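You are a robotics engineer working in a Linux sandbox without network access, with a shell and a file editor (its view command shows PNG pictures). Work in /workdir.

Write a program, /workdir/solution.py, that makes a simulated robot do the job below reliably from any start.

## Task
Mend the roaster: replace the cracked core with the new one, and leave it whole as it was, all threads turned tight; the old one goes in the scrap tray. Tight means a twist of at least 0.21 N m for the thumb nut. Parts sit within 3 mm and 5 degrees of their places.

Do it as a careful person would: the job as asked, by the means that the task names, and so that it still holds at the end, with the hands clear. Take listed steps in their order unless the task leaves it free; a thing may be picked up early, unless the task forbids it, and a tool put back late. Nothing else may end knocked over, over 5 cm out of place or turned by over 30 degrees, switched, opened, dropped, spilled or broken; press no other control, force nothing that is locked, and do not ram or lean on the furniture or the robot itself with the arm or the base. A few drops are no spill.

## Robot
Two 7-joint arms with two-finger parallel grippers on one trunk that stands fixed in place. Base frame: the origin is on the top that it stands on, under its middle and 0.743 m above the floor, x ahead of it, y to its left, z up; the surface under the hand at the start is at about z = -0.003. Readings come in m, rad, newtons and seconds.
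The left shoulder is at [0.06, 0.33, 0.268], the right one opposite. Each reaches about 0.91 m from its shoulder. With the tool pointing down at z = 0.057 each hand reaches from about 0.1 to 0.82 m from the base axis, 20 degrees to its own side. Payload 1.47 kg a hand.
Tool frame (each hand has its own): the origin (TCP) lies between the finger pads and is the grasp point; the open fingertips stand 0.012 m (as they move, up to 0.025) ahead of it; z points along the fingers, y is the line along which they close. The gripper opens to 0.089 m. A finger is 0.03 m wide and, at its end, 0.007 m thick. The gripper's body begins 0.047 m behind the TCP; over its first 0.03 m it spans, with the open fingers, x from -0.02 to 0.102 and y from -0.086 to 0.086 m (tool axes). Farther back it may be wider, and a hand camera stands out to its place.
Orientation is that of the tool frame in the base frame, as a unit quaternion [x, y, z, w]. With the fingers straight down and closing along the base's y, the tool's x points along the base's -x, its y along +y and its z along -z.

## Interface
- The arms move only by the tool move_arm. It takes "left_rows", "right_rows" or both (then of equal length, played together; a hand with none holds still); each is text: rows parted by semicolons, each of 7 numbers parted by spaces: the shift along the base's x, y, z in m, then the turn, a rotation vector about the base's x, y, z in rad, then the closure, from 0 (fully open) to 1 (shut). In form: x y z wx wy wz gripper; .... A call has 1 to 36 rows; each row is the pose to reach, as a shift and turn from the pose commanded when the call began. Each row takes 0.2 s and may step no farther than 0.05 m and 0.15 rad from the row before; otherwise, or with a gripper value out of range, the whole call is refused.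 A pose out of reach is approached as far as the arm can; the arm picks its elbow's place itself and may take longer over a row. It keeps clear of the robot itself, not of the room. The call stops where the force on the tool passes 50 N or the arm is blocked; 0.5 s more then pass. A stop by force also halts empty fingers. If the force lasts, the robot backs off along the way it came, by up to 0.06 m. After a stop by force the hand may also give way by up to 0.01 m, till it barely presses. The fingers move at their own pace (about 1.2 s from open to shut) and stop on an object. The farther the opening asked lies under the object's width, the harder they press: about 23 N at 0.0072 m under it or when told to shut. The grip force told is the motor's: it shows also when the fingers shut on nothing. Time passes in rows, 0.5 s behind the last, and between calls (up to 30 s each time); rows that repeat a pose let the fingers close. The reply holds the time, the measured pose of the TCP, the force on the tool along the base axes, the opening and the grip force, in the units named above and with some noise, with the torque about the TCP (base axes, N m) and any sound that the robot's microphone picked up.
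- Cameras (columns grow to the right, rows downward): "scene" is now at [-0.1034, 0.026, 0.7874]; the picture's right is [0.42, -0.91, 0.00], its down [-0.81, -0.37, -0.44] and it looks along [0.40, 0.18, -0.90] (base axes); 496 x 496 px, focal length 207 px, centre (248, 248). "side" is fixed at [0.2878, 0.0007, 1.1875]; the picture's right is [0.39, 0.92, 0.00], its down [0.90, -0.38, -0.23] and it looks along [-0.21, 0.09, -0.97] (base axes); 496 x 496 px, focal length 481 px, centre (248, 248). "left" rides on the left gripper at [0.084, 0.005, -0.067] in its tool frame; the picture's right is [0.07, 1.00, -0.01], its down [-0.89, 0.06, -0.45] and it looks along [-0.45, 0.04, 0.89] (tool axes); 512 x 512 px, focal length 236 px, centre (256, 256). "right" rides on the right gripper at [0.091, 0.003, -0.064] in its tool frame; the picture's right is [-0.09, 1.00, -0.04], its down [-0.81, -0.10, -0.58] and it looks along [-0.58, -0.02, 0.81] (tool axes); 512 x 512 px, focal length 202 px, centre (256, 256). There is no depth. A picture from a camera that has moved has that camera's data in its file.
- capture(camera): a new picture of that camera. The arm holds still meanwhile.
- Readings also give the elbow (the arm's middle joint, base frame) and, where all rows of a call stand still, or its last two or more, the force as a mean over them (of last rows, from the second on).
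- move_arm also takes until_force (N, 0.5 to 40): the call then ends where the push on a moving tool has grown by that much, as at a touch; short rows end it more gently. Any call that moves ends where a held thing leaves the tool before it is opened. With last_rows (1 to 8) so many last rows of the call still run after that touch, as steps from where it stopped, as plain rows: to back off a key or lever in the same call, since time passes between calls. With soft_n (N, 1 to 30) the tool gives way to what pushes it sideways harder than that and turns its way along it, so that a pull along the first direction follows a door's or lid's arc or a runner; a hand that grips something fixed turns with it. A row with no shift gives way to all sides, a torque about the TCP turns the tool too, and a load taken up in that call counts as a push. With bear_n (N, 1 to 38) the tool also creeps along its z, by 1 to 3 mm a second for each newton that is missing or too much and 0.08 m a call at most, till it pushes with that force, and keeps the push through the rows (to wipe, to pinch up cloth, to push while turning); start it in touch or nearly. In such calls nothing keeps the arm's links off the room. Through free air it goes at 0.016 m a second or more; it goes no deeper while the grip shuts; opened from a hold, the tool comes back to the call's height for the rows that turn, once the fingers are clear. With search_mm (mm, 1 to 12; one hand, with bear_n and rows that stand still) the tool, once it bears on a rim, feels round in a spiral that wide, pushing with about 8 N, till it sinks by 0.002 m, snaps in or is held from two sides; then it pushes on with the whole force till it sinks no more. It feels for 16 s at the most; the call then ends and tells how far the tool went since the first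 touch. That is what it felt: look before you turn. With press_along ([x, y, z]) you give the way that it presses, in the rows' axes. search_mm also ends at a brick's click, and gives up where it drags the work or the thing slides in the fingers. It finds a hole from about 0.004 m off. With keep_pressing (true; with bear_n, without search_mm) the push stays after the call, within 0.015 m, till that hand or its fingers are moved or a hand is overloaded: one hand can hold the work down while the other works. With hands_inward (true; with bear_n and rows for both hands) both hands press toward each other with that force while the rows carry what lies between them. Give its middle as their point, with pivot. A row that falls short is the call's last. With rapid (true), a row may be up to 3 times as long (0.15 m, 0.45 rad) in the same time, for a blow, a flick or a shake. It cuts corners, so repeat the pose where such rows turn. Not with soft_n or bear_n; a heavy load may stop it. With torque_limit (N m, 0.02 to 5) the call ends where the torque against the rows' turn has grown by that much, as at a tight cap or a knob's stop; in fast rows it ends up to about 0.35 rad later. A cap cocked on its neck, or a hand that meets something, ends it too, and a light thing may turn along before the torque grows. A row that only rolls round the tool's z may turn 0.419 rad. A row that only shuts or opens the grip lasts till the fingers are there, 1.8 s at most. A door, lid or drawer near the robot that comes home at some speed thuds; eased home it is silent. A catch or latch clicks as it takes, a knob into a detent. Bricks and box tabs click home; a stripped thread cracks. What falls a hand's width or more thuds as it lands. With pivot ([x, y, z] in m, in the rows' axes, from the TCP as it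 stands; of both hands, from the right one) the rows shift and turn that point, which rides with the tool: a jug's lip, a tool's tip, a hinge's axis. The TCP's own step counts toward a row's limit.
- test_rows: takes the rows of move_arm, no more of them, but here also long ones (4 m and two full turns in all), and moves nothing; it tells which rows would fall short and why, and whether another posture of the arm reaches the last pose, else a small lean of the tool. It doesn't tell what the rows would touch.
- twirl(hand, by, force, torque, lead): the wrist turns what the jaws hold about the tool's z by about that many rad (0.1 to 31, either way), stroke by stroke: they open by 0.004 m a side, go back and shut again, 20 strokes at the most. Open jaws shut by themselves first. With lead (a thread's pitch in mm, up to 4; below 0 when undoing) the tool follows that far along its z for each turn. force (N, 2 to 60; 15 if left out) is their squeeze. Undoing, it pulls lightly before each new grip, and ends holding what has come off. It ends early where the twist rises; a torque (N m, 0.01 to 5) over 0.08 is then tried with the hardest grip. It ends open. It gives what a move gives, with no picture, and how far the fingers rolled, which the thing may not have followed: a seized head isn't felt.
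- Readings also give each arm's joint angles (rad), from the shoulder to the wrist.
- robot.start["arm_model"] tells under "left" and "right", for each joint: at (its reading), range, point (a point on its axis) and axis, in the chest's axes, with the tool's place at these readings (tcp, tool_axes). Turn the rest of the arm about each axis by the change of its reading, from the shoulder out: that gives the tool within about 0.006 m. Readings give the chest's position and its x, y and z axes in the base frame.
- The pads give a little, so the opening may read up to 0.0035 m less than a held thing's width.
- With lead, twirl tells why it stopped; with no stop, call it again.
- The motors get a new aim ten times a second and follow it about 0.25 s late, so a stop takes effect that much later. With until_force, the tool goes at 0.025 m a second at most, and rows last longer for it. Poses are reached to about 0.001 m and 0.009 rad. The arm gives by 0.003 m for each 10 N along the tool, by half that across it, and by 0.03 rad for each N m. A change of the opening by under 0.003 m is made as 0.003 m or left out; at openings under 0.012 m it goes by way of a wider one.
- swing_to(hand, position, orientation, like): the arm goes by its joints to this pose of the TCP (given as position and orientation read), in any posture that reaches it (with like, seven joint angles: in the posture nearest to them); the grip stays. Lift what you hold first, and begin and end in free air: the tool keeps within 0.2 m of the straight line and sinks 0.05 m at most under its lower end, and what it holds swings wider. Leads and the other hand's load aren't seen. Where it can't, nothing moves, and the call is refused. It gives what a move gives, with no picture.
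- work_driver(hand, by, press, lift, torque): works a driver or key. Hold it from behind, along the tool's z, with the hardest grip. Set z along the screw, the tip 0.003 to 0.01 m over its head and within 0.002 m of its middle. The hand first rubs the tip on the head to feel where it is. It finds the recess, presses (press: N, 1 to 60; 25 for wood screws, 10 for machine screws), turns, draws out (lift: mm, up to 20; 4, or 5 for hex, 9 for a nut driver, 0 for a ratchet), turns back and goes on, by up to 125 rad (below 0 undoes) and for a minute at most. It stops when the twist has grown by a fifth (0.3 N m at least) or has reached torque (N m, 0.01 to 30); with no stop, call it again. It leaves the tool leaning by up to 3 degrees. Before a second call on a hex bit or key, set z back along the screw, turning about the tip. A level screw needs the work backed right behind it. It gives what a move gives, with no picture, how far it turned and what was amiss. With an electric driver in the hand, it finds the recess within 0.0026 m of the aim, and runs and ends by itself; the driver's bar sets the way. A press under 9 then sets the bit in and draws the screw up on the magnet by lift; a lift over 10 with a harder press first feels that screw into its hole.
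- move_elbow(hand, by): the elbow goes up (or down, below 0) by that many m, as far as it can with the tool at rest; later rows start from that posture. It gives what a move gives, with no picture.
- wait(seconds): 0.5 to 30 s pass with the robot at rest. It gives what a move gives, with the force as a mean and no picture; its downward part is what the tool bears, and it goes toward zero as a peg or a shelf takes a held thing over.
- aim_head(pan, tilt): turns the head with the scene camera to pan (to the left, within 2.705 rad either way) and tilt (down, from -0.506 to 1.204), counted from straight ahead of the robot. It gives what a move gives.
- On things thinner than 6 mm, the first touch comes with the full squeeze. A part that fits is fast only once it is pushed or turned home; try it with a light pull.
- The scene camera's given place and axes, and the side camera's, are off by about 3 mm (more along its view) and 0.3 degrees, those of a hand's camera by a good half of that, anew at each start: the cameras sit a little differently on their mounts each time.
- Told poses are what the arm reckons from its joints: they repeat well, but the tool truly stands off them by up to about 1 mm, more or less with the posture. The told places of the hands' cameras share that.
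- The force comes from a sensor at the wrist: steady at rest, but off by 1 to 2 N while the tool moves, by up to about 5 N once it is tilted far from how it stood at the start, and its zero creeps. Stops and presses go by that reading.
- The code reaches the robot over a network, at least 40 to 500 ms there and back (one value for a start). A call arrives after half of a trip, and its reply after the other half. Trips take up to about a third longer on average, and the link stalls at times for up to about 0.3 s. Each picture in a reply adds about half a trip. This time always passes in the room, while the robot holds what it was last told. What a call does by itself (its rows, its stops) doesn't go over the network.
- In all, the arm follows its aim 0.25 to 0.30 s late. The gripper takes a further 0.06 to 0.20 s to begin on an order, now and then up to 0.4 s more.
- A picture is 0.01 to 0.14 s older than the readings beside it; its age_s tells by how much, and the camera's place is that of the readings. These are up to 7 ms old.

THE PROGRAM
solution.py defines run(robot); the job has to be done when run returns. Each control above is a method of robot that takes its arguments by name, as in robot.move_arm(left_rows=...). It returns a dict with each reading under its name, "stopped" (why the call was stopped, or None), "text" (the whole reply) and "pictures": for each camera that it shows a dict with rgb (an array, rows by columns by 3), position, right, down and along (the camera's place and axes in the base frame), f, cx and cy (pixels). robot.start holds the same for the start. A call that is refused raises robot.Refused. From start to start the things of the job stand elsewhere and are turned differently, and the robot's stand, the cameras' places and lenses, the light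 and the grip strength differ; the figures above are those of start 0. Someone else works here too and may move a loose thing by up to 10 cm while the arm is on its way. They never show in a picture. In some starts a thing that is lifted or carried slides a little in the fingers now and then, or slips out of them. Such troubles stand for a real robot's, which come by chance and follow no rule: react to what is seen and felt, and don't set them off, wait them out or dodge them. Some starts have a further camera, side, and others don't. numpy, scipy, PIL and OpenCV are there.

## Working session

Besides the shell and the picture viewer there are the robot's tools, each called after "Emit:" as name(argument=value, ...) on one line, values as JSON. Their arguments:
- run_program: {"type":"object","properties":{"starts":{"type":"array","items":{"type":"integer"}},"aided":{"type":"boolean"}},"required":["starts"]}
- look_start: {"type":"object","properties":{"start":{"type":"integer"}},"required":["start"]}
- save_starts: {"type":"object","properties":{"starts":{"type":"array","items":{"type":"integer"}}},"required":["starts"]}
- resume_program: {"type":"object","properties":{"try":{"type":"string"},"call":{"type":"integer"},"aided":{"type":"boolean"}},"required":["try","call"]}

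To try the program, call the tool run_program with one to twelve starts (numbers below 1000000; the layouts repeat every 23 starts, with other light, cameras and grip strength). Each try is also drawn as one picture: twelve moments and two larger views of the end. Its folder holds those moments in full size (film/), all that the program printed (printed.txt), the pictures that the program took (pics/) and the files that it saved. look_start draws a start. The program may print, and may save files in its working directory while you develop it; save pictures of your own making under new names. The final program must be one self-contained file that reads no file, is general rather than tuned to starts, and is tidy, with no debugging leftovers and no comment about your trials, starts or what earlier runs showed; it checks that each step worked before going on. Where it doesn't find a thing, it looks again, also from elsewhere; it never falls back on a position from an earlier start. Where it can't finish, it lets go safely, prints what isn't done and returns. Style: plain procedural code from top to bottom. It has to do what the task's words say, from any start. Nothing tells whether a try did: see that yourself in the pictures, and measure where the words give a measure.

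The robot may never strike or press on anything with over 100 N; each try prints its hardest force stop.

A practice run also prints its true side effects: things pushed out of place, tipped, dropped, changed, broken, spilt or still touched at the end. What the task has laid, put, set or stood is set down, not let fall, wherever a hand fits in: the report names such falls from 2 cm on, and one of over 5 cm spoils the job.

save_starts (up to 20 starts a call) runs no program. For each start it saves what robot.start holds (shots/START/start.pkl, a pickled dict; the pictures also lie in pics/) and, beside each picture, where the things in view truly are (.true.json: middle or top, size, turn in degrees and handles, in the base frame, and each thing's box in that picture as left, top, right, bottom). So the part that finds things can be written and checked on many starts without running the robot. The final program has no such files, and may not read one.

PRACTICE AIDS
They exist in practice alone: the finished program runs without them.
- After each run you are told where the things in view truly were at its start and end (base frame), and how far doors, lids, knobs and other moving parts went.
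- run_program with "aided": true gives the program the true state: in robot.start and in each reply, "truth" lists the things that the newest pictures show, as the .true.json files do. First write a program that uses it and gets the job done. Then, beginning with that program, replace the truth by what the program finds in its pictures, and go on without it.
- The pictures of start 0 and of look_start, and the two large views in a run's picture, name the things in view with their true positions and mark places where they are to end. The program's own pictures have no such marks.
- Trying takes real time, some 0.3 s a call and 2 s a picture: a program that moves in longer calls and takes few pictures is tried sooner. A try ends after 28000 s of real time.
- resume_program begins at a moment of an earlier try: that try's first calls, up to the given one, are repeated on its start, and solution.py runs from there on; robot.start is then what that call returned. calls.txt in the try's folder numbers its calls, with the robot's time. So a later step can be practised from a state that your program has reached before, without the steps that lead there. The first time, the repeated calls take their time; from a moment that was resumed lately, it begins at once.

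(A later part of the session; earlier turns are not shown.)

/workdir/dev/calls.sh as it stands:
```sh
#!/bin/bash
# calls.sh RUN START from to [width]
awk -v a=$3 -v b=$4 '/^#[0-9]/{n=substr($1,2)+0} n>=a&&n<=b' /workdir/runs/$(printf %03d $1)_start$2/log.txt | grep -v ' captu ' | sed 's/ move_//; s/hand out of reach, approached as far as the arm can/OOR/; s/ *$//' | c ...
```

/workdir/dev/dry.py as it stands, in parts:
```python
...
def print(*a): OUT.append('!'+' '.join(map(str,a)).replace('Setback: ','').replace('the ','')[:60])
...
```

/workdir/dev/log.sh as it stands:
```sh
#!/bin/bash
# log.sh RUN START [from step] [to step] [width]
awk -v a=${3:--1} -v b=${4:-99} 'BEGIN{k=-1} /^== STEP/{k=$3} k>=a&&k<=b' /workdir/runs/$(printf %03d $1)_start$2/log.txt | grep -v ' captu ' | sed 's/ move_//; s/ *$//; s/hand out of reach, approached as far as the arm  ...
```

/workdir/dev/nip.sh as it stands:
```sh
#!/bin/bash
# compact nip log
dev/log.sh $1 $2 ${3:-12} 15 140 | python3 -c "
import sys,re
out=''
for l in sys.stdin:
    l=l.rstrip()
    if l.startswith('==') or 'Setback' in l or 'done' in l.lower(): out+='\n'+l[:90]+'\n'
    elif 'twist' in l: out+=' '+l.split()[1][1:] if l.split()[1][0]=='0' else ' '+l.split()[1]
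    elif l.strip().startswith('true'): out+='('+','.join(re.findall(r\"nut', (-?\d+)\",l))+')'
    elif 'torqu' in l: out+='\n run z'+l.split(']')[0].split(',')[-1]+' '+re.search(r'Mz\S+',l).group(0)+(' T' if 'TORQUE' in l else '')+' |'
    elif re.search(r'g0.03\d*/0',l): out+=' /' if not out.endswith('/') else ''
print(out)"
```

```bash
cd /workdir && dev/calls.sh 43 43 571 596 130 | grep -v swing | head -50; echo; dev/calls.sh 43 24 2030 2069 140 | head -80
```

```text
#571 863.0 l [0.1839,0.2221,0.24] y0.33 F[-0.4,0.7,-0.2] Mz0.01 g0.0378/0
   fit base+ seated 0.24 d[0.,0.,0.] true [0.175, 0.153] -92.0 z1.9
   fit second nut seated 0.91 d[0.3,-0.,-0.1] err[-0.7,-0.2,-0.9] tilt 0/0.0
Setback: the second nut does not sit right.
  plan left seated room 0.015 lean 0.00 stroke 2.1 [0.18,0.216,0.162]
   fit base+ seated 0.60 d[-5.2,5.8,-0.2] true [0.175, 0.153] -92.0 z1.7
   fit second nut seated 0.08 d[0.,0.,0.] err[-5.8,5.7,-1.2] tilt 0/0.0
== LOST second nut [0.178,0.228,0.161] [([0.184, 0.222, 0.169], 0), ([0.178, 0.083, 0.17], 0)]
   find second nut False
  plan left None room 0.025
#577 877.2 l [0.2201,0.2649,0.2699] y-0.00 F[-0.7,0.6,0.2] Mz0.01 g0.0378/0
  plan left None room 0.025
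#582 885.1 l [0.2252,0.2068,0.2457] y-2.75 F[0.,0.8,-0.3] Mz0.01 g0.0378/0
   find second nut True [0.1841,0.222,0.161] err[0.1,-0.,-1.] tilt 0/0.0
   fit second nut loose 0.87 d[-0.1,-0.,0.2] err[0.,-0.1,-0.8] tilt 0/0.0
  plan left loose room 0.006 lean 0.00 stroke 0.0 [0.184,0.222,0.161]
   fit second nut loose 0.89 d[0.2,-0.1,0.] err[0.2,-0.1,-0.8] tilt 0/0.0
#586 898.2 l [0.1843,0.2216,0.2148] y-2.75 F[0.,0.3,0.2] Mz0.0 g0.0378/0
   fit second nut loose 0.89 d[0.,0.,-0.1] err[0.2,-0.1,-0.9] tilt 0/0.0
#588 899.4 l [0.184,0.2218,0.215] y-2.75 F[-0.2,0.3,0.1] Mz0.0 g0.0378/0
#589 901.5 l [0.1841,0.2218,0.1893] y-2.75 F[-0.4,0.2,0.1] Mz0.0 g0.0378/0 until=3.0
#590 903.0 l [0.1839,0.2219,0.1893] y-2.75 F[-0.8,1.2,0.3] Mz0.0 g0.025/28
#591 904.4 l [0.1839,0.2224,0.1894] y-2.75 F[-4.,1.6,0.2] Mz-0.03 g0.025/28 err[1.1,0.5,-0.8]t0/0.1 until=9.0 TOUCH
#592 905.4 l [0.1839,0.2224,0.1894] y-2.75 F[-4.,1.5,-0.1] Mz-0.03 g0.025/28 err[1.1,0.5,-0.8]t0/0.1 until=12.0
#593 906.6 l [0.1844,0.2221,0.1884] y-2.75 F[-0.9,1.1,-0.1] Mz0.0 g0.0381/0
#594 908.1 l [0.184,0.222,0.2535] y-2.75 F[-0.2,0.5,-0.1] Mz-0.01 g0.0381/0
Setback: the second nut is caught.
  plan left loose room 0.007 lean 0.00 stroke 0.0 [0.184,0.223,0.161]
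   fit second nut loose 0.88 d[-0.3,-0.3,-0.] err[0.9,0.2,-0.8] tilt 0/0.1

#2030 2718.6 r [0.0385,0.2329,0.1858] y-1.86 F[0.9,0.1,-1.] Mz0.08 g0.0341/0
   fit first nut seated 0.34 d[0.,0.,0.] err[-4.4,-3.,0.5] tilt 0/0.0
   fit first nut seated 0.90 d[3.,0.,0.5] err[-1.4,-3.,1.] tilt 0/0.0
#2032 2720.1 r [0.0419,0.2329,0.1855] y-1.86 F[0.8,0.1,-1.1] Mz0.06 g0.0341/0
#2033 2721.6 r [0.0403,0.2329,0.1858] y-1.86 F[-0.7,0.7,-1.1] Mz0.14 g0.0249/24
#2034 2723.6 r [0.0365,0.2361,0.1858] y-2.38 F[-1.6,1.8,-1.4] Mz0.22 g0.0244/24 torqu=0.16
#2035 2725.0 r [0.0374,0.235,0.1858] y-2.38 F[0.2,1.2,-1.5] Mz0.04 g0.0337/0
#2036 2726.7 r [0.0426,0.2326,0.1855] y-1.86 F[0.8,0.3,-1.2] Mz0.05 g0.0337/0
   fit first nut seated 0.26 d[0.,0.,0.] err[-4.4,-3.,0.9] tilt 0/0.0
#2038 2729.4 r [0.043,0.2326,0.1857] y-1.86 F[2.1,-0.3,-0.9] Mz0.11 g0.0249/24
#2039 2730.3 r [0.0423,0.2325,0.1856] y-1.90 F[4.,-1.5,-0.6] Mz0.18 g0.0249/24
   twist 0.17
#2040 2731.3 r [0.0417,0.232,0.186] y-1.95 F[4.,-1.5,-0.3] Mz0.19 g0.0253/24
   twist 0.18
#2041 2732.3 r [0.0408,0.2325,0.1859] y-2.00 F[3.7,-1.2,-0.3] Mz0.18 g0.0253/24
   twist 0.17
#2042 2733.3 r [0.0398,0.2325,0.1862] y-2.05 F[3.6,-1.1,1.] Mz0.06 g0.0253/24
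   twist 0.05
#2043 2734.2 r [0.0378,0.2338,0.1916] y-2.11 F[1.9,-5.2,8.5] Mz0.02 g0.0/18
   twist 0.01
#2044 2735.2 r [0.037,0.234,0.1914] y-2.16 F[2.9,-5.2,8.3] Mz0.03 g0.0/18
   twist 0.04
#2045 2736.2 r [0.0347,0.2342,0.1915] y-2.21 F[0.7,-5.2,8.2] Mz0.01 g0.0/18
   twist 0.01
#2046 2737.2 r [0.0344,0.2345,0.1915] y-2.26 F[1.4,-5.5,8.1] Mz0.02 g0.0/18
   twist 0.03
#2047 2738.3 r [0.0337,0.235,0.1914] y-2.31 F[1.5,-5.1,8.6] Mz-0.02 g0.0/18
   twist -0.01
#2048 2739.3 r [0.0329,0.2354,0.1914] y-2.36 F[0.1,-4.8,8.] Mz0.02 g0.0/18
   twist 0.02
#2049 2740.3 r [0.0324,0.2356,0.1914] y-2.41 F[0.,-4.9,7.6] Mz-0.01 g0.0/18
   twist -0.01
#2050 2743.4 r [0.0315,0.2354,0.1922] y-2.41 F[0.4,0.2,-0.2] Mz0.02 g0.0099/0
#2051 2745.6 r [0.0414,0.2335,0.19] y-1.86 F[-1.3,-5.1,15.6] Mz0.06 g0.0088/0
   fit first nut seated 0.05 d[0.,0.,0.] err[-5.4,-10.,1.8] tilt 2/0.0
#2053 2747.0 r [0.0414,0.2337,0.1899] y-1.86 F[-1.4,-5.9,21.] Mz0.06 g0.0088/0
#2054 2752.8 r [0.04,0.2339,0.1902] y-1.86 F[-2.5,-5.9,21.1] Mz0.06 g0.0/13
Setback: the fingers did not close on the first nut.
#2055 2755.3 r [0.0378,0.2321,0.1931] y-1.85 F[-0.8,-2.6,2.5] Mz0.06 g0.0143/0
#2056 2756.5 r [0.0403,0.2312,0.1932] y-1.85 F[-0.1,-5.,3.3] Mz0.01 g0.0044/0 until=9.0 TOUCH
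#2057 2758.5 r [0.0403,0.2321,0.222] y-1.86 F[0.8,0.,-1.2] Mz0.07 g0.0143/0 until=9.0
#2058 2762.0 r [0.0403,0.2323,0.2219] y-1.86 F[0.8,0.1,-1.1] Mz0.07 g0.0385/0
  plan right seated room 0.009 lean 0.48 stroke -0.5 [0.03,0.241,0.156]
#2059 2763.8 swing r [0.0284,0.2298,0.2362] y-1.70 F[0.7,-0.1,-0.8] Mz0.05 g0.0385/0 q[0.38,0.07,1.27,2.17,-0.33,0.5,-2.69] dq0.00
   fit base+ seated 0.29 d[0.,0.,0.] true [0.045, 0.179] 83.0 z1.4
   find base False  true [0.045, 0.179] 83.0 z1.4
  plan left None room 0.025
#2061 2767.9 swing r [0.3102,0.0165,0.1782] y3.13 F[0.3,-0.4,-0.5] Mz0.0 g0.0385/0 q[0.41,-0.09,0.52,2.28,0.06,0.94,-2.23] dq0.05
#2062 2769.5 swing r [0.4151,-0.0459,0.3245] y-2.95 F[0.3,-0.4,-0.4] Mz0.01 g0.0385/0 q[0.3,-0.09,0.35,1.86,0.03,1.37,-2.68] dq0.04
#2063 2771.5 swing l [-0.176,0.3216,0.3854] y-1.11 F[0.3,-1.5,1.6] Mz0.01 g0.0444/0 q[2.46,-0.87,0.33,2.22,0.26,1.75,1.62] dq0.09
#2064 2773.2 swing l [-0.0043,0.1181,0.2698] y-1.18 F[0.6,-1.6,1.1] Mz0.01 g0.0444/0 q[2.28,-0.98,-0.28,2.63,-0.23,1.48,0.96] dq0.02
#2066 2775.0 l [0.0879,0.1566,0.2706] y-1.17 F[0.6,-1.4,1.6] Mz0.0 g0.0444/0
   find base True [0.0398,0.1795,-0.0066] true [0.045, 0.179] 83.0 z1.4
Setback: no hand can get at the first nut.
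Setback: no hand can get at the first nut.
Setback: no hand can get at the first nut.
Setback: no hand can get at the first nut.
Setback: no hand can get at the first nut.
Setback: no hand can get at the first nut.
Setback: no hand can get at the first nut.
#2068 2789.0 l cpu12.4 [0.0876,0.1566,0.3408] y-1.18 F[0.6,-1.7,1.3] Mz0.0 g0.0444/0
#2069 2790.1 r [0.4148,-0.0455,0.3929] y-2.95 F[0.5,-0.4,-0.6] Mz0.01 g0.0385/0
Not done: tighten the first nut; tighten the second nut; tighten the first nut.
== END t 2790.1
```

```bash
cd /workdir && for s in 24 26 38 39 41 42 43 45; do echo -n "$s: "; awk '/== STEP/{printf "[%s]",$3} /fit base\+/{z=$NF; if(n++%3==0) printf " %s",substr(z,2)}' runs/043_start$s/log.txt | cut -c1-260; echo; done
```

```text
24:  0.5[0] 0.5[1][2] 0.7[3] 0.8[4][5] 0.8[6] 0.7[7] 0.6[8] 1.2[9] 1.0[10] 1.2 1.1 1.5 1.2 1.1[11] 0.8[12] 1.0[13] 1.4

26:  -0.4[0] 0.1[1][2] -0.0[3] 0.7[4][5] 1.5[6] 1.1[7] 1.5[8] 1.9[9] 1.5[10] 1.3[11] 0.9[12] 0.9[13] 0.9[14] 0.8[15] 0.6 1.0 0.8

38:  -0.0[0] 0.7[1][2] 0.3[3] 0.3[4][5] 1.2[6] 1.1[7] 1.3[8] 1.7[9] 0.7[10] 1.2[11] 1.1[12] 2.0[13] 1.6[14] 2.1[15] 1.5 1.9 1.8

39:  -1.3[0] -1.2[1][2] -1.9[3] -2.0[4][5] -1.2[6] -0.8[7] -0.6[8] -0.7[9] -1.1[10] 0.5[11] -1.0[12] -1.2[13] -0.9[14] -1.4[15] -1.6 -0.5 -0.8

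41:  -1.2[0] -1.8[1][2] -1.4[3] -1.5[4][5] -0.9[6] -0.6[7] 0.1[8] 0.2[9] -0.2[10] 1.1[11] 0.5[12] 0.4[13] 1.0[14] 0.4[15] 1.2 0.9 0.9

42:  0.8[0] 0.9[1][2] 1.0[3] 0.3[4][5] 1.4[6] 1.0[7] 1.1[8] 1.9[9] 1.8[10] 3.0[11] 2.9

43:  0.1[0] 1.1[1][2] 0.7[3] 0.6[4][5] 1.3[6] 1.2[7] 1.8[8] 1.5[9] 1.8[10] 1.5[11] 1.9

45:  -1.1[0] -1.5[1][2] -0.8[3] -0.5[4][5] -0.2[6] 0.8[7] 0.3[8] 0.8[9] 0.6[10] 0.2[11] 0.1[12] 1.2[13] 0.4[14] 1.4[15] 0.9 0.9 0.7
```

```bash
cd /workdir; grep "== STEP" runs/043_start24/log.txt | cut -c1-70 | sed -n '1,2p;11,14p'; dev/calls.sh 43 24 1985 2030 120 | grep -v "^   twist" | awk '{$2="";print}' | head -70; dev/nip.sh 43 24 | tail -12 | cut -c1-200
```

```text
== STEP 0 first nut aside after call 11 t 19.2 scale 0.9508 table -0.0
== STEP 1 second nut aside after call 398 t 536.4 scale 0.9508 table -
== STEP 10 first nut seated after call 715 t 1056.7 scale 0.9508 table
== STEP 11 second nut seated after call 1159 t 1692.0 scale 0.9508 tab
== STEP 12 second nut snug after call 1266 t 1854.5 scale 0.9508 table
== STEP 13 first nut tight after call 1328 t 1926.1 scale 0.9508 table
#1985  r [0.0297,0.2358,0.1856] y-2.35 F[-2.1,1.6,-1.3] Mz0.23 g0.0249/24
#1986  r [0.0297,0.2366,0.1854] y-2.40 F[-1.9,1.9,-1.5] Mz0.24 g0.0253/23
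#1987  r [0.0306,0.2357,0.1852] y-2.41 F[0.2,0.9,-1.6] Mz0.04 g0.0341/0
#1988  r [0.0358,0.2325,0.1852] y-1.86 F[0.7,0.,-1.4] Mz0.05 g0.0341/0
fit  nut seated 0.75 d[0.,0.,0.] err[-2.1,-1.,0.2] tilt 0/0.0
fit  nut seated 0.91 d[1.5,0.2,0.5] err[-0.6,-0.8,0.7] tilt 0/0.0
#1990  r [0.037,0.2325,0.186] y-1.86 F[0.7,0.1,-1.1] Mz0.05 g0.0341/0
#1991  r [0.0352,0.2329,0.1862] y-1.85 F[-1.1,0.5,-1.1] Mz0.07 g0.0253/24
#1992  r [0.0328,0.2364,0.1861] y-2.30 F[-0.4,1.6,-1.3] Mz0.07 g0.0244/24 torqu=0.16 TORQUE
#1993  r [0.0328,0.2364,0.186] y-2.30 F[0.9,0.6,-1.3] Mz0.06 g0.0337/0
#1994  r [0.0369,0.2326,0.1864] y-1.85 F[0.7,0.2,-1.2] Mz0.06 g0.0337/0
fit  nut seated 0.62 d[0.,0.,0.] err[-3.6,-0.8,0.6] tilt 0/0.0
fit  nut seated 0.90 d[2.2,-0.2,0.] err[-1.4,-1.,0.7] tilt 0/0.0
#1996  r [0.0388,0.2327,0.1851] y-1.85 F[1.1,0.3,-1.2] Mz0.07 g0.0337/0
#1997  r [0.0372,0.2321,0.1857] y-1.85 F[-0.8,0.7,-1.1] Mz0.11 g0.0249/24
#1998  r [0.0368,0.2323,0.1858] y-1.89 F[-2.7,0.1,-0.9] Mz0.3 g0.0253/24
#1999  r [0.0364,0.2325,0.1858] y-1.94 F[-2.7,0.4,-1.2] Mz0.25 g0.0253/24
#2000  r [0.0359,0.2328,0.1857] y-2.00 F[-2.7,0.2,-0.9] Mz0.22 g0.0253/24
#2001  r [0.0354,0.2332,0.1858] y-2.05 F[-2.5,0.7,-1.2] Mz0.21 g0.0253/24
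#2002  r [0.0348,0.2337,0.1857] y-2.10 F[-3.,1.,-1.3] Mz0.16 g0.0253/24
#2003  r [0.0343,0.2342,0.1858] y-2.15 F[-2.5,1.3,-1.3] Mz0.12 g0.0249/24
#2004  r [0.0347,0.2344,0.1859] y-2.20 F[-2.3,3.3,-1.3] Mz0.08 g0.0249/24
#2005  r [0.0342,0.2346,0.186] y-2.25 F[-1.7,3.6,-1.3] Mz0.13 g0.0244/24
#2006  r [0.0341,0.235,0.186] y-2.30 F[-1.4,4.3,-1.4] Mz0.18 g0.0244/24
#2007  r [0.0331,0.2351,0.1861] y-2.35 F[-1.1,0.4,-1.4] Mz0.26 g0.0249/24
#2008  r [0.0324,0.2354,0.1861] y-2.40 F[-2.4,1.,-1.4] Mz0.29 g0.0249/24
#2009  r [0.0335,0.2355,0.186] y-2.40 F[-0.,0.6,-1.5] Mz0.03 g0.0337/0
#2010  r [0.0383,0.2318,0.1866] y-1.85 F[0.6,0.1,-1.1] Mz0.05 g0.0337/0
fit  nut seated 0.48 d[0.,0.,0.] err[-3.4,-2.,0.6] tilt 0/0.0
#2012  r [0.0393,0.2318,0.186] y-1.86 F[1.2,-0.1,-1.] Mz0.08 g0.0249/23
#2013  r [0.0387,0.2314,0.1865] y-1.87 F[1.4,-0.8,-0.1] Mz0.11 g0.0249/24 torqu=0.16 TORQUE
#2014  r [0.0387,0.2315,0.1865] y-1.87 F[0.9,-0.1,-0.9] Mz0.05 g0.0337/0
#2015  r [0.04,0.2325,0.1856] y-1.86 F[0.9,0.1,-1.1] Mz0.07 g0.0337/0
fit  nut seated 0.49 d[0.,0.,0.] err[-3.4,-2.,0.6] tilt 0/0.0
#2017  r [0.0395,0.2325,0.1857] y-1.86 F[0.1,0.5,-1.] Mz0.1 g0.0249/24
#2018  r [0.0386,0.2325,0.1856] y-1.90 F[-0.3,-0.1,-0.7] Mz0.28 g0.0249/24
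#2019  r [0.0377,0.2329,0.1856] y-1.95 F[-0.5,0.4,-0.8] Mz0.21 g0.0253/24
#2020  r [0.037,0.2328,0.1855] y-2.00 F[-0.4,0.4,-1.] Mz0.19 g0.0253/24
#2021  r [0.0364,0.2332,0.1857] y-2.05 F[-0.6,0.5,-1.1] Mz0.18 g0.0253/24
#2022  r [0.0358,0.2335,0.1856] y-2.10 F[-1.2,0.4,-1.2] Mz0.16 g0.0253/24
#2023  r [0.0356,0.234,0.1856] y-2.15 F[-2.3,1.2,-1.2] Mz0.14 g0.0253/24
#2024  r [0.0348,0.2346,0.1858] y-2.20 F[-1.4,1.1,-1.6] Mz0.04 g0.0249/23
#2025  r [0.0343,0.2349,0.1858] y-2.26 F[-2.1,5.1,-1.3] Mz0.11 g0.0244/24
#2026  r [0.034,0.235,0.1857] y-2.30 F[-0.8,2.3,-0.3] Mz0.19 g0.0244/24
#2027  r [0.0333,0.2354,0.1856] y-2.35 F[-1.4,2.3,-0.6] Mz0.26 g0.0249/24
#2028  r [0.0328,0.2359,0.1857] y-2.40 F[-0.8,1.1,0.6] Mz0.26 g0.0249/24
#2029  r [0.0338,0.2351,0.1854] y-2.40 F[0.5,0.7,-0.6] Mz0.04 g0.0341/0
#2030  r [0.0385,0.2329,0.1858] y-1.86 F[0.9,0.1,-1.] Mz0.08 g0.0341/0
Setback: no hand can get at the first nut.

Setback: no hand can get at the first nut.

Setback: no hand can get at the first nut.

Setback: no hand can get at the first nut.
 /
Not done: tighten the first nut; tighten the second nut; tighten the first nut.

== END t 2790.1
```

```bash
cd /workdir && cat dev/nip.sh; dev/nip.sh 43 24 | grep -v '^ /$' | grep -v '^$' | cut -c1-130 | head -64
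```

```text
#!/bin/bash
# compact nip log
dev/log.sh $1 $2 ${3:-12} 15 140 | python3 -c "
import sys,re
out=''
for l in sys.stdin:
    l=l.rstrip()
    if l.startswith('==') or 'Setback' in l or 'done' in l.lower(): out+='\n'+l[:90]+'\n'
    elif 'twist' in l: out+=' '+l.split()[1][1:] if l.split()[1][0]=='0' else ' '+l.split()[1]
    elif l.strip().startswith('true'): out+='('+','.join(re.findall(r\"nut', (-?\d+)\",l))+')'
    elif 'torqu' in l: out+='\n run z'+l.split(']')[0].split(',')[-1]+' '+re.search(r'Mz\S+',l).group(0)+(' T' if 'TORQUE' in l else '')+' |'
    elif re.search(r'g0.03\d*/0',l): out+=' /' if not out.endswith('/') else ''
print(out)"
== STEP 12 second nut snug after call 1266 t 1854.5 scale 0.9508 table -0.0078
 run z0.1824 Mz-0.03 | / -0.01 -0.01 .02 .01 .01 .01 /
 run z0.1818 Mz0.0 | / .01 .03 .01 .03 .03 .01 /
 run z0.1821 Mz-0.1 T | / .13 .12 .11 .09 .06 .03 .07 .12 .16 .19 .20 /
== STEP 13 first nut tight after call 1328 t 1926.1 scale 0.9508 table -0.0078
 run z0.1856 Mz0.06 | / .02 .04 .03 .03 .02 .03 /
 run z0.1849 Mz0.05 | / -0.02 .01 -0.02 -0.02 -0.00 -0.01 /
 run z0.1853 Mz0.03 | / -0.01 -0.01 .02 .01 .04 -0.00 /
 run z0.185 Mz0.08 | / -0.04 .02 .01 .00 .03 .05 /
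 run z0.1853 Mz0.08 | / .04 .03 .05 .05 .05 .05 /
 run z0.185 Mz0.1 | / .11 .07 .10 .06 -0.01 .09 /
 run z0.1855 Mz0.18 | / .17 .13 .23 .23 .22 .24 .19 .15 .14 .10 .06 /
 run z0.1848 Mz0.09 | / .08 .00 .01 .07 .13 .27 .18 .16 .14 .09 .07 /
 run z0.1847 Mz0.11 | / .08 .03 -0.04 .06 .18 .22 .15 .10 .15 .10 .06 /
 run z0.1844 Mz0.09 | / .03 .04 -0.00 .06 .15 .22 .20 .15 .16 .10 .09 /
 run z0.1848 Mz0.11 | / .09 .02 -0.04 .08 .15 .25 .18 .16 .16 .10 .08 /
 run z0.1852 Mz0.11 | / .08 -0.02 -0.10 .03 .16 .22 .19 .19 .13 .12 .08 /
 run z0.1855 Mz0.11 | / .08 .04 -0.05 -0.01 .15 .27 .20 .11 .14 .11 .09 /
 run z0.1845 Mz0.1 | / .05 .03 -0.03 .05 .13 .18 .17 .19 .12 .09 .02 /
 run z0.1849 Mz0.09 | / .06 .05 -0.06 .04 .16 .23 .21 .23 .15 .16 .11 /
 run z0.185 Mz0.1 | / .08 .05 -0.03 .05 .11 .21 .24 .19 .14 .13 .09 /
 run z0.1851 Mz0.06 | / .10 .07 .03 -0.04 .12 .19 .23 .12 .17 .16 .10 /
 run z0.1853 Mz0.09 | / .10 .03 .01 .03 .07 .22 .25 .18 .17 .13 .05 /
 run z0.1849 Mz0.12 | / .10 .02 .00 .01 .10 .18 .20 .16 .13 .03 .09 /
 run z0.1857 Mz0.11 | / .11 .06 .04 .01 .12 .20 .26 .21 .17 .15 .12 /
 run z0.1852 Mz0.1 | / .02 .09 .02 -0.03 .09 .14 .25 .16 .19 .14 .09 /
 run z0.1841 Mz0.14 | / .07 .10 .06 -0.00 .07 .21 .28 .21 .15 .16 .12 /
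 run z0.1844 Mz0.14 | / .08 .01 .05 -0.04 .10 .16 .25 .21 .19 .15 .12 /
 run z0.1839 Mz0.14 | / .12 .09 .07 -0.00 .03 .13 .24 .20 .16 .16 .14 /
 run z0.1846 Mz0.14 | / .13 .06 .09 .02 .08 .19 .21 .24 .21 .16 .11 /
 run z0.1842 Mz0.2 | / .13 .11 .10 .02 .07 .14 .22 .25 .17 .20 .13 /
 run z0.1842 Mz0.12 T | / .10 .09 .06 -0.01 -0.01 .10 /
 run z0.1849 Mz0.18 | / .14 .04 .08 .03 -0.06 .12 .21 .25 .17 .13 .10 /
 run z0.1848 Mz0.16 | / .12 .04 .00 .04 -0.05 .10 /
 run z0.185 Mz0.18 | / .14 .10 .07 .01 .01 .05 .18 .23 .18 .20 .15 /
 run z0.1851 Mz0.14 | / .15 .11 .07 .06 -0.01 .06 .12 .22 .18 .12 .13 /
 run z0.1852 Mz0.13 | / .11 .10 .05 .02 -0.02 .06 /
 run z0.185 Mz0.17 | / .12 .04 .04 .02 -0.05 .02 /
 run z0.1858 Mz0.15 T | / .13 .12 .09 .03 -0.04 -0.02 .07 .18 .21 .12 .14 /
 run z0.1853 Mz0.26 | / .14 .12 .10 .08 -0.00 -0.02 .07 .12 .15 .13 .15 /
 run z0.1861 Mz0.07 T | / .19 .14 .11 .10 .04 .01 -0.04 .01 .06 .17 .18 /
 run z0.1865 Mz0.11 T | / .20 .12 .10 .09 .07 .03 -0.06 -0.02 .09 .15 .17 /
 run z0.1858 Mz0.22 | / .17 .18 .17 .05 .01 .04 .01 .03 -0.01 .02 -0.01
Setback: the fingers did not close on the first nut.
Setback: no hand can get at the first nut.
Setback: no hand can get at the first nut.
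Setback: no hand can get at the first nut.
Setback: no hand can get at the first nut.
Setback: no hand can get at the first nut.
Setback: no hand can get at the first nut.
Setback: no hand can get at the first nut.
Not done: tighten the first nut; tighten the second nut; tighten the first nut.
== END t 2790.1
```

```bash
cd /workdir && for s in 26 38 39 41 45; do echo "* $s" $(dev/log.sh 43 $s 12 16 200 | grep "plan.*seated" | awk '{print $7"/"$9}'); dev/nip.sh 43 $s | grep -v '^ /$' | grep -v '^$' | grep -v "END\|Done" | sed 's/after call.*//' | cut -c1-150; done | head -90
```

```text
* 26 0.00/-5.2 0.00/-5.2 0.00/-5.2 0.00/-5.2
== STEP 12 second nut snug 
 run z0.2005 Mz-0.02 | / .02 .01 -0.00 .03 .01 -0.00 /
 run z0.1994 Mz-0.12 T | / .13 .18 .19 /
== STEP 13 first nut tight 
 run z0.201 Mz0.01 | /
 run z0.2005 Mz-0.02 T | / .21 .32 .26 .22 .23 .17 .15 .12 .09 .07 -0.00 .13 .26 .26 .21 .19 .17 .14 .11 .07 .05 -0.01 .16 /
== STEP 14 second nut tight 
 run z0.1995 Mz-0.02 T | / .05 -0.01 .16 .30 .26 .19 .19 .15 .12 .11 .06 .03 .03 .18 .24 .21 .19 .17 .16 .11 .04 .04 .00 /
== STEP 15 first nut tight 
 / .26 .21 .19 .13 .12 .12 .10 .07 .05 .15 .27 .33 .30 .24 .23 .18 .12 .12 .08 .05 .09 .21 .34 /
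* 38 0.00/-5.2 0.00/-2.1 0.00/-5.2 0.00/-2.1
== STEP 12 second nut snug 
 run z0.187 Mz-0.02 | / .02 .02 -0.01 .01 -0.01 .02 /
 run z0.1871 Mz-0.14 T | / .12 .09 .08 .04 .01 .02 .12 .19 .20 /
== STEP 13 first nut tight 
 run z0.1868 Mz0.03 | / .03 .04 .02 .03 .01 .03 /
 run z0.1866 Mz0.02 | / .02 .03 .02 .01 .04 .03 /
 run z0.1865 Mz-0.16 T | / .13 .10 .06 .02 .17 .17 .20 .18 .18 .25 .22 .20 .26 .31 .26 .27 .28 .30 .30 .24 .19 .19 .15 /
== STEP 14 second nut tight 
 run z0.1865 Mz-0.04 T | / .17 .11 .09 .02 .14 .24 .31 .27 .26 .22 .19 .12 .12 .08 .08 .19 .26 .35 .29 .23 .21 .18 .13 /
== STEP 15 first nut tight 
 / .16 .12 .08 -0.02 -0.02 .21 .30 .34 .36 /
* 39 0.00/-5.2 0.00/-5.2 0.00/-5.2 0.00/-5.2
== STEP 12 second nut snug 
 run z0.2034 Mz-0.03 | /
 run z0.2033 Mz-0.08 T | / .13 .15 .18 .17 .22 /
== STEP 13 first nut tight 
 run z0.2017 Mz0.01 | /
 run z0.2014 Mz-0.07 T | / .14 .07 .10 .14 .17 .25 .23 .27 .29 .32 .35 .37 /
== STEP 14 second nut tight 
 run z0.2028 Mz-0.35 T | / .22 .33 .32 .30 .28 .27 .21 .15 .07 .09 .05 .24 .40 /
== STEP 15 first nut tight 
 / .28 .45 .37 /
* 41 0.00/-5.2 0.00/-5.2 0.00/-5.2 0.00/-5.2
== STEP 12 second nut snug 
 run z0.1834 Mz0.02 | / .06 .07 .08 .09 .11 .11 /
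 run z0.183 Mz-0.05 T | / .12 .14 .17 .16 .14 .12 .11 .09 .03 .07 .18 .18 /
== STEP 13 first nut tight 
 run z0.1826 Mz-0.07 T | / .17 .12 .07 .12 .17 .30 .28 .35 .37 /
== STEP 14 second nut tight 
 run z0.1834 Mz-0.19 T | / .02 .16 .26 .29 .18 .23 .23 .20 .16 .09 .08 .09 .20 .32 .37 .28 .25 .25 .20 .17 .12 .06 .12 /
== STEP 15 first nut tight 
 / .03 .16 .25 .32 .29 .26 .23 .19 .17 .12 .07 .06 .17 .27 .43 .22 .26 .23 .21 .18 .06 .10 .10 /
* 45 0.00/-5.2 0.00/-5.2 0.00/-5.2 0.00/-5.2
== STEP 12 second nut snug 
 run z0.1927 Mz0.01 | / .03 .04 .03 .02 .02 .03 /
 run z0.1913 Mz-0.09 T | / .15 .13 .12 .09 .07 .06 .01 .03 .10 .15 .23 .25 /
== STEP 13 first nut tight 
 run z0.1925 Mz0.04 | / .03 .02 .03 .03 .02 .03 /
 run z0.1927 Mz-0.08 T | / .14 .13 .20 .23 .20 .26 .30 .26 .33 .29 .34 .34 /
== STEP 14 second nut tight 
 run z0.1928 Mz-0.04 T | / .05 .14 .22 .34 .14 .24 .24 .20 .16 .13 .08 .06 .15 .27 .34 /
== STEP 15 first nut tight 
 / .13 .09 .03 .02 .17 .27 .30 .33 .31 .36 /
```

```bash
cd /workdir && cat > dev/nipstat.py <<'E'
import re,sys,glob,numpy as np
for f in sum((sorted(glob.glob(f'/workdir/runs/{int(r):03d}_*/log.txt')) for r in sys.argv[1:]),[]):
    rows=[];step=0;idle=None;last=None;lean=0;base=[];ends=[]
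    for l in open(f):
        if l.startswith('== STEP'): step=int(l.split()[2])
        m=re.search(r'lean ([\d.]+)',l)
        if m: lean=float(m[1])
        m=re.search(r'true \[(\S+), (\S+)\] (\S+)',l)
        if m: base.append([float(x) for x in m.groups()])
        m=re.search(r' y(\S+) F\[(\S+)\] Mz(\S+) g([\d.]+)/(\d+)',l)
        if m:
            last=(float(m[1]),np.array(eval(m[2])),float(m[3]),int(m[5]))
            if last[3]==0: idle=last
            elif 'torqu' in l: ends.append(np.hypot(*(last[1]-idle[1])[:2]))
        if l.startswith('   twist') and step>=13:
            d=last[1]-idle[1]; c,s=np.cos(last[0]),np.sin(last[0]); rows.append((step,float(l.split()[1]),d[0]*c+d[1]*s,-d[0]*s+d[1]*c,d[2],last[3],lean))
    R=np.array(rows); b=np.array(base); o=f.split('/')[-2]
    if len(R):
        o+=f' moved {1000*np.hypot(*(b[-1]-b[0])[:2]):.0f}/{b[-1,2]-b[0,2]:.0f} endF {np.mean(ends):.1f} |'
        for k in (13,14,15):
            r=R[R[:,0]==k]
            if len(r): top=r[np.argsort(-r[:,1])[:3]]; o+=f' L{r[0,6]:.1f} N{np.median(r[:,5]):.0f} {top[:,1].mean():.2f} F{top[:,2].mean():.0f},{top[:,3].mean():.0f},{top[:,4].mean():.0f} |'
        print(o)
E
python3 dev/nipstat.py 33 35 36 42 43
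```

```text
033_start21 moved 1/0 endF 2.8 | L0.0 N22 0.32 F-0,0,-3 | L0.5 N22 0.28 F-1,1,0 | L0.0 N22 0.30 F-0,0,0 |
033_start7 moved 2/0 endF 2.5 | L0.0 N28 0.29 F-2,2,-0 | L0.0 N28 0.31 F0,-0,-0 | L0.0 N28 0.40 F-0,1,0 |
035_start13 moved 0/1 endF 4.7 | L0.0 N21 0.34 F1,-4,-0 | L0.4 N21 0.34 F-1,1,0 | L0.0 N21 0.34 F1,-0,0 |
035_start2 moved 1/0 endF 1.7 | L0.0 N28 0.34 F-0,2,-2 | L0.0 N28 0.33 F0,-1,-3 | L0.0 N28 0.34 F0,-0,-3 |
035_start5 moved 1/-1 endF 2.2 | L0.2 N28 0.31 F-2,3,0 | L0.0 N28 0.34 F-1,-2,-3 | L0.2 N28 0.34 F-0,1,0 |
036_start0 moved 1/1 endF 3.6 | L0.0 N23 0.34 F0,-0,-0 | L0.0 N23 0.33 F0,-1,-0 | L0.0 N23 0.34 F0,-0,-0 |
036_start4 moved 0/0 endF 1.7 | L0.0 N28 0.33 F-0,0,0 | L0.0 N28 0.38 F1,-0,-1 | L0.0 N28 0.36 F-0,1,-0 |
036_start9 moved 0/0 endF 3.0 | L0.0 N28 0.35 F-1,2,-2 | L0.0 N28 0.38 F-0,0,0 | L0.0 N28 0.34 F-1,0,0 |
042_start40 moved 1/-3 endF 1.6 | L0.0 N24 0.30 F0,1,1 | L0.4 N24 0.29 F0,1,2 | L0.0 N24 0.31 F-1,-1,-0 |
043_start24 moved 11/-5 endF 2.2 | L0.5 N24 0.27 F-1,2,0 |
043_start26 moved 0/0 endF 1.4 | L0.0 N24 0.28 F-0,1,0 | L0.0 N24 0.27 F0,0,-0 | L0.0 N24 0.32 F-0,-0,-4 |
043_start38 moved 1/0 endF 2.8 | L0.0 N28 0.30 F0,0,1 | L0.0 N28 0.32 F0,-0,-0 | L0.0 N28 0.33 F-0,2,-1 |
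043_start39 moved 1/0 endF 2.0 | L0.0 N28 0.35 F-0,-0,0 | L0.0 N28 0.35 F1,-1,0 | L0.0 N28 0.37 F-0,-0,-0 |
043_start41 moved 1/0 endF 2.4 | L0.0 N28 0.34 F-0,0,-4 | L0.0 N28 0.33 F-0,2,-2 | L0.0 N28 0.35 F0,0,0 |
043_start45 moved 0/0 endF 1.0 | L0.0 N28 0.34 F1,-3,-0 | L0.0 N28 0.32 F1,-2,-1 | L0.0 N28 0.33 F-1,-0,-3 |
```

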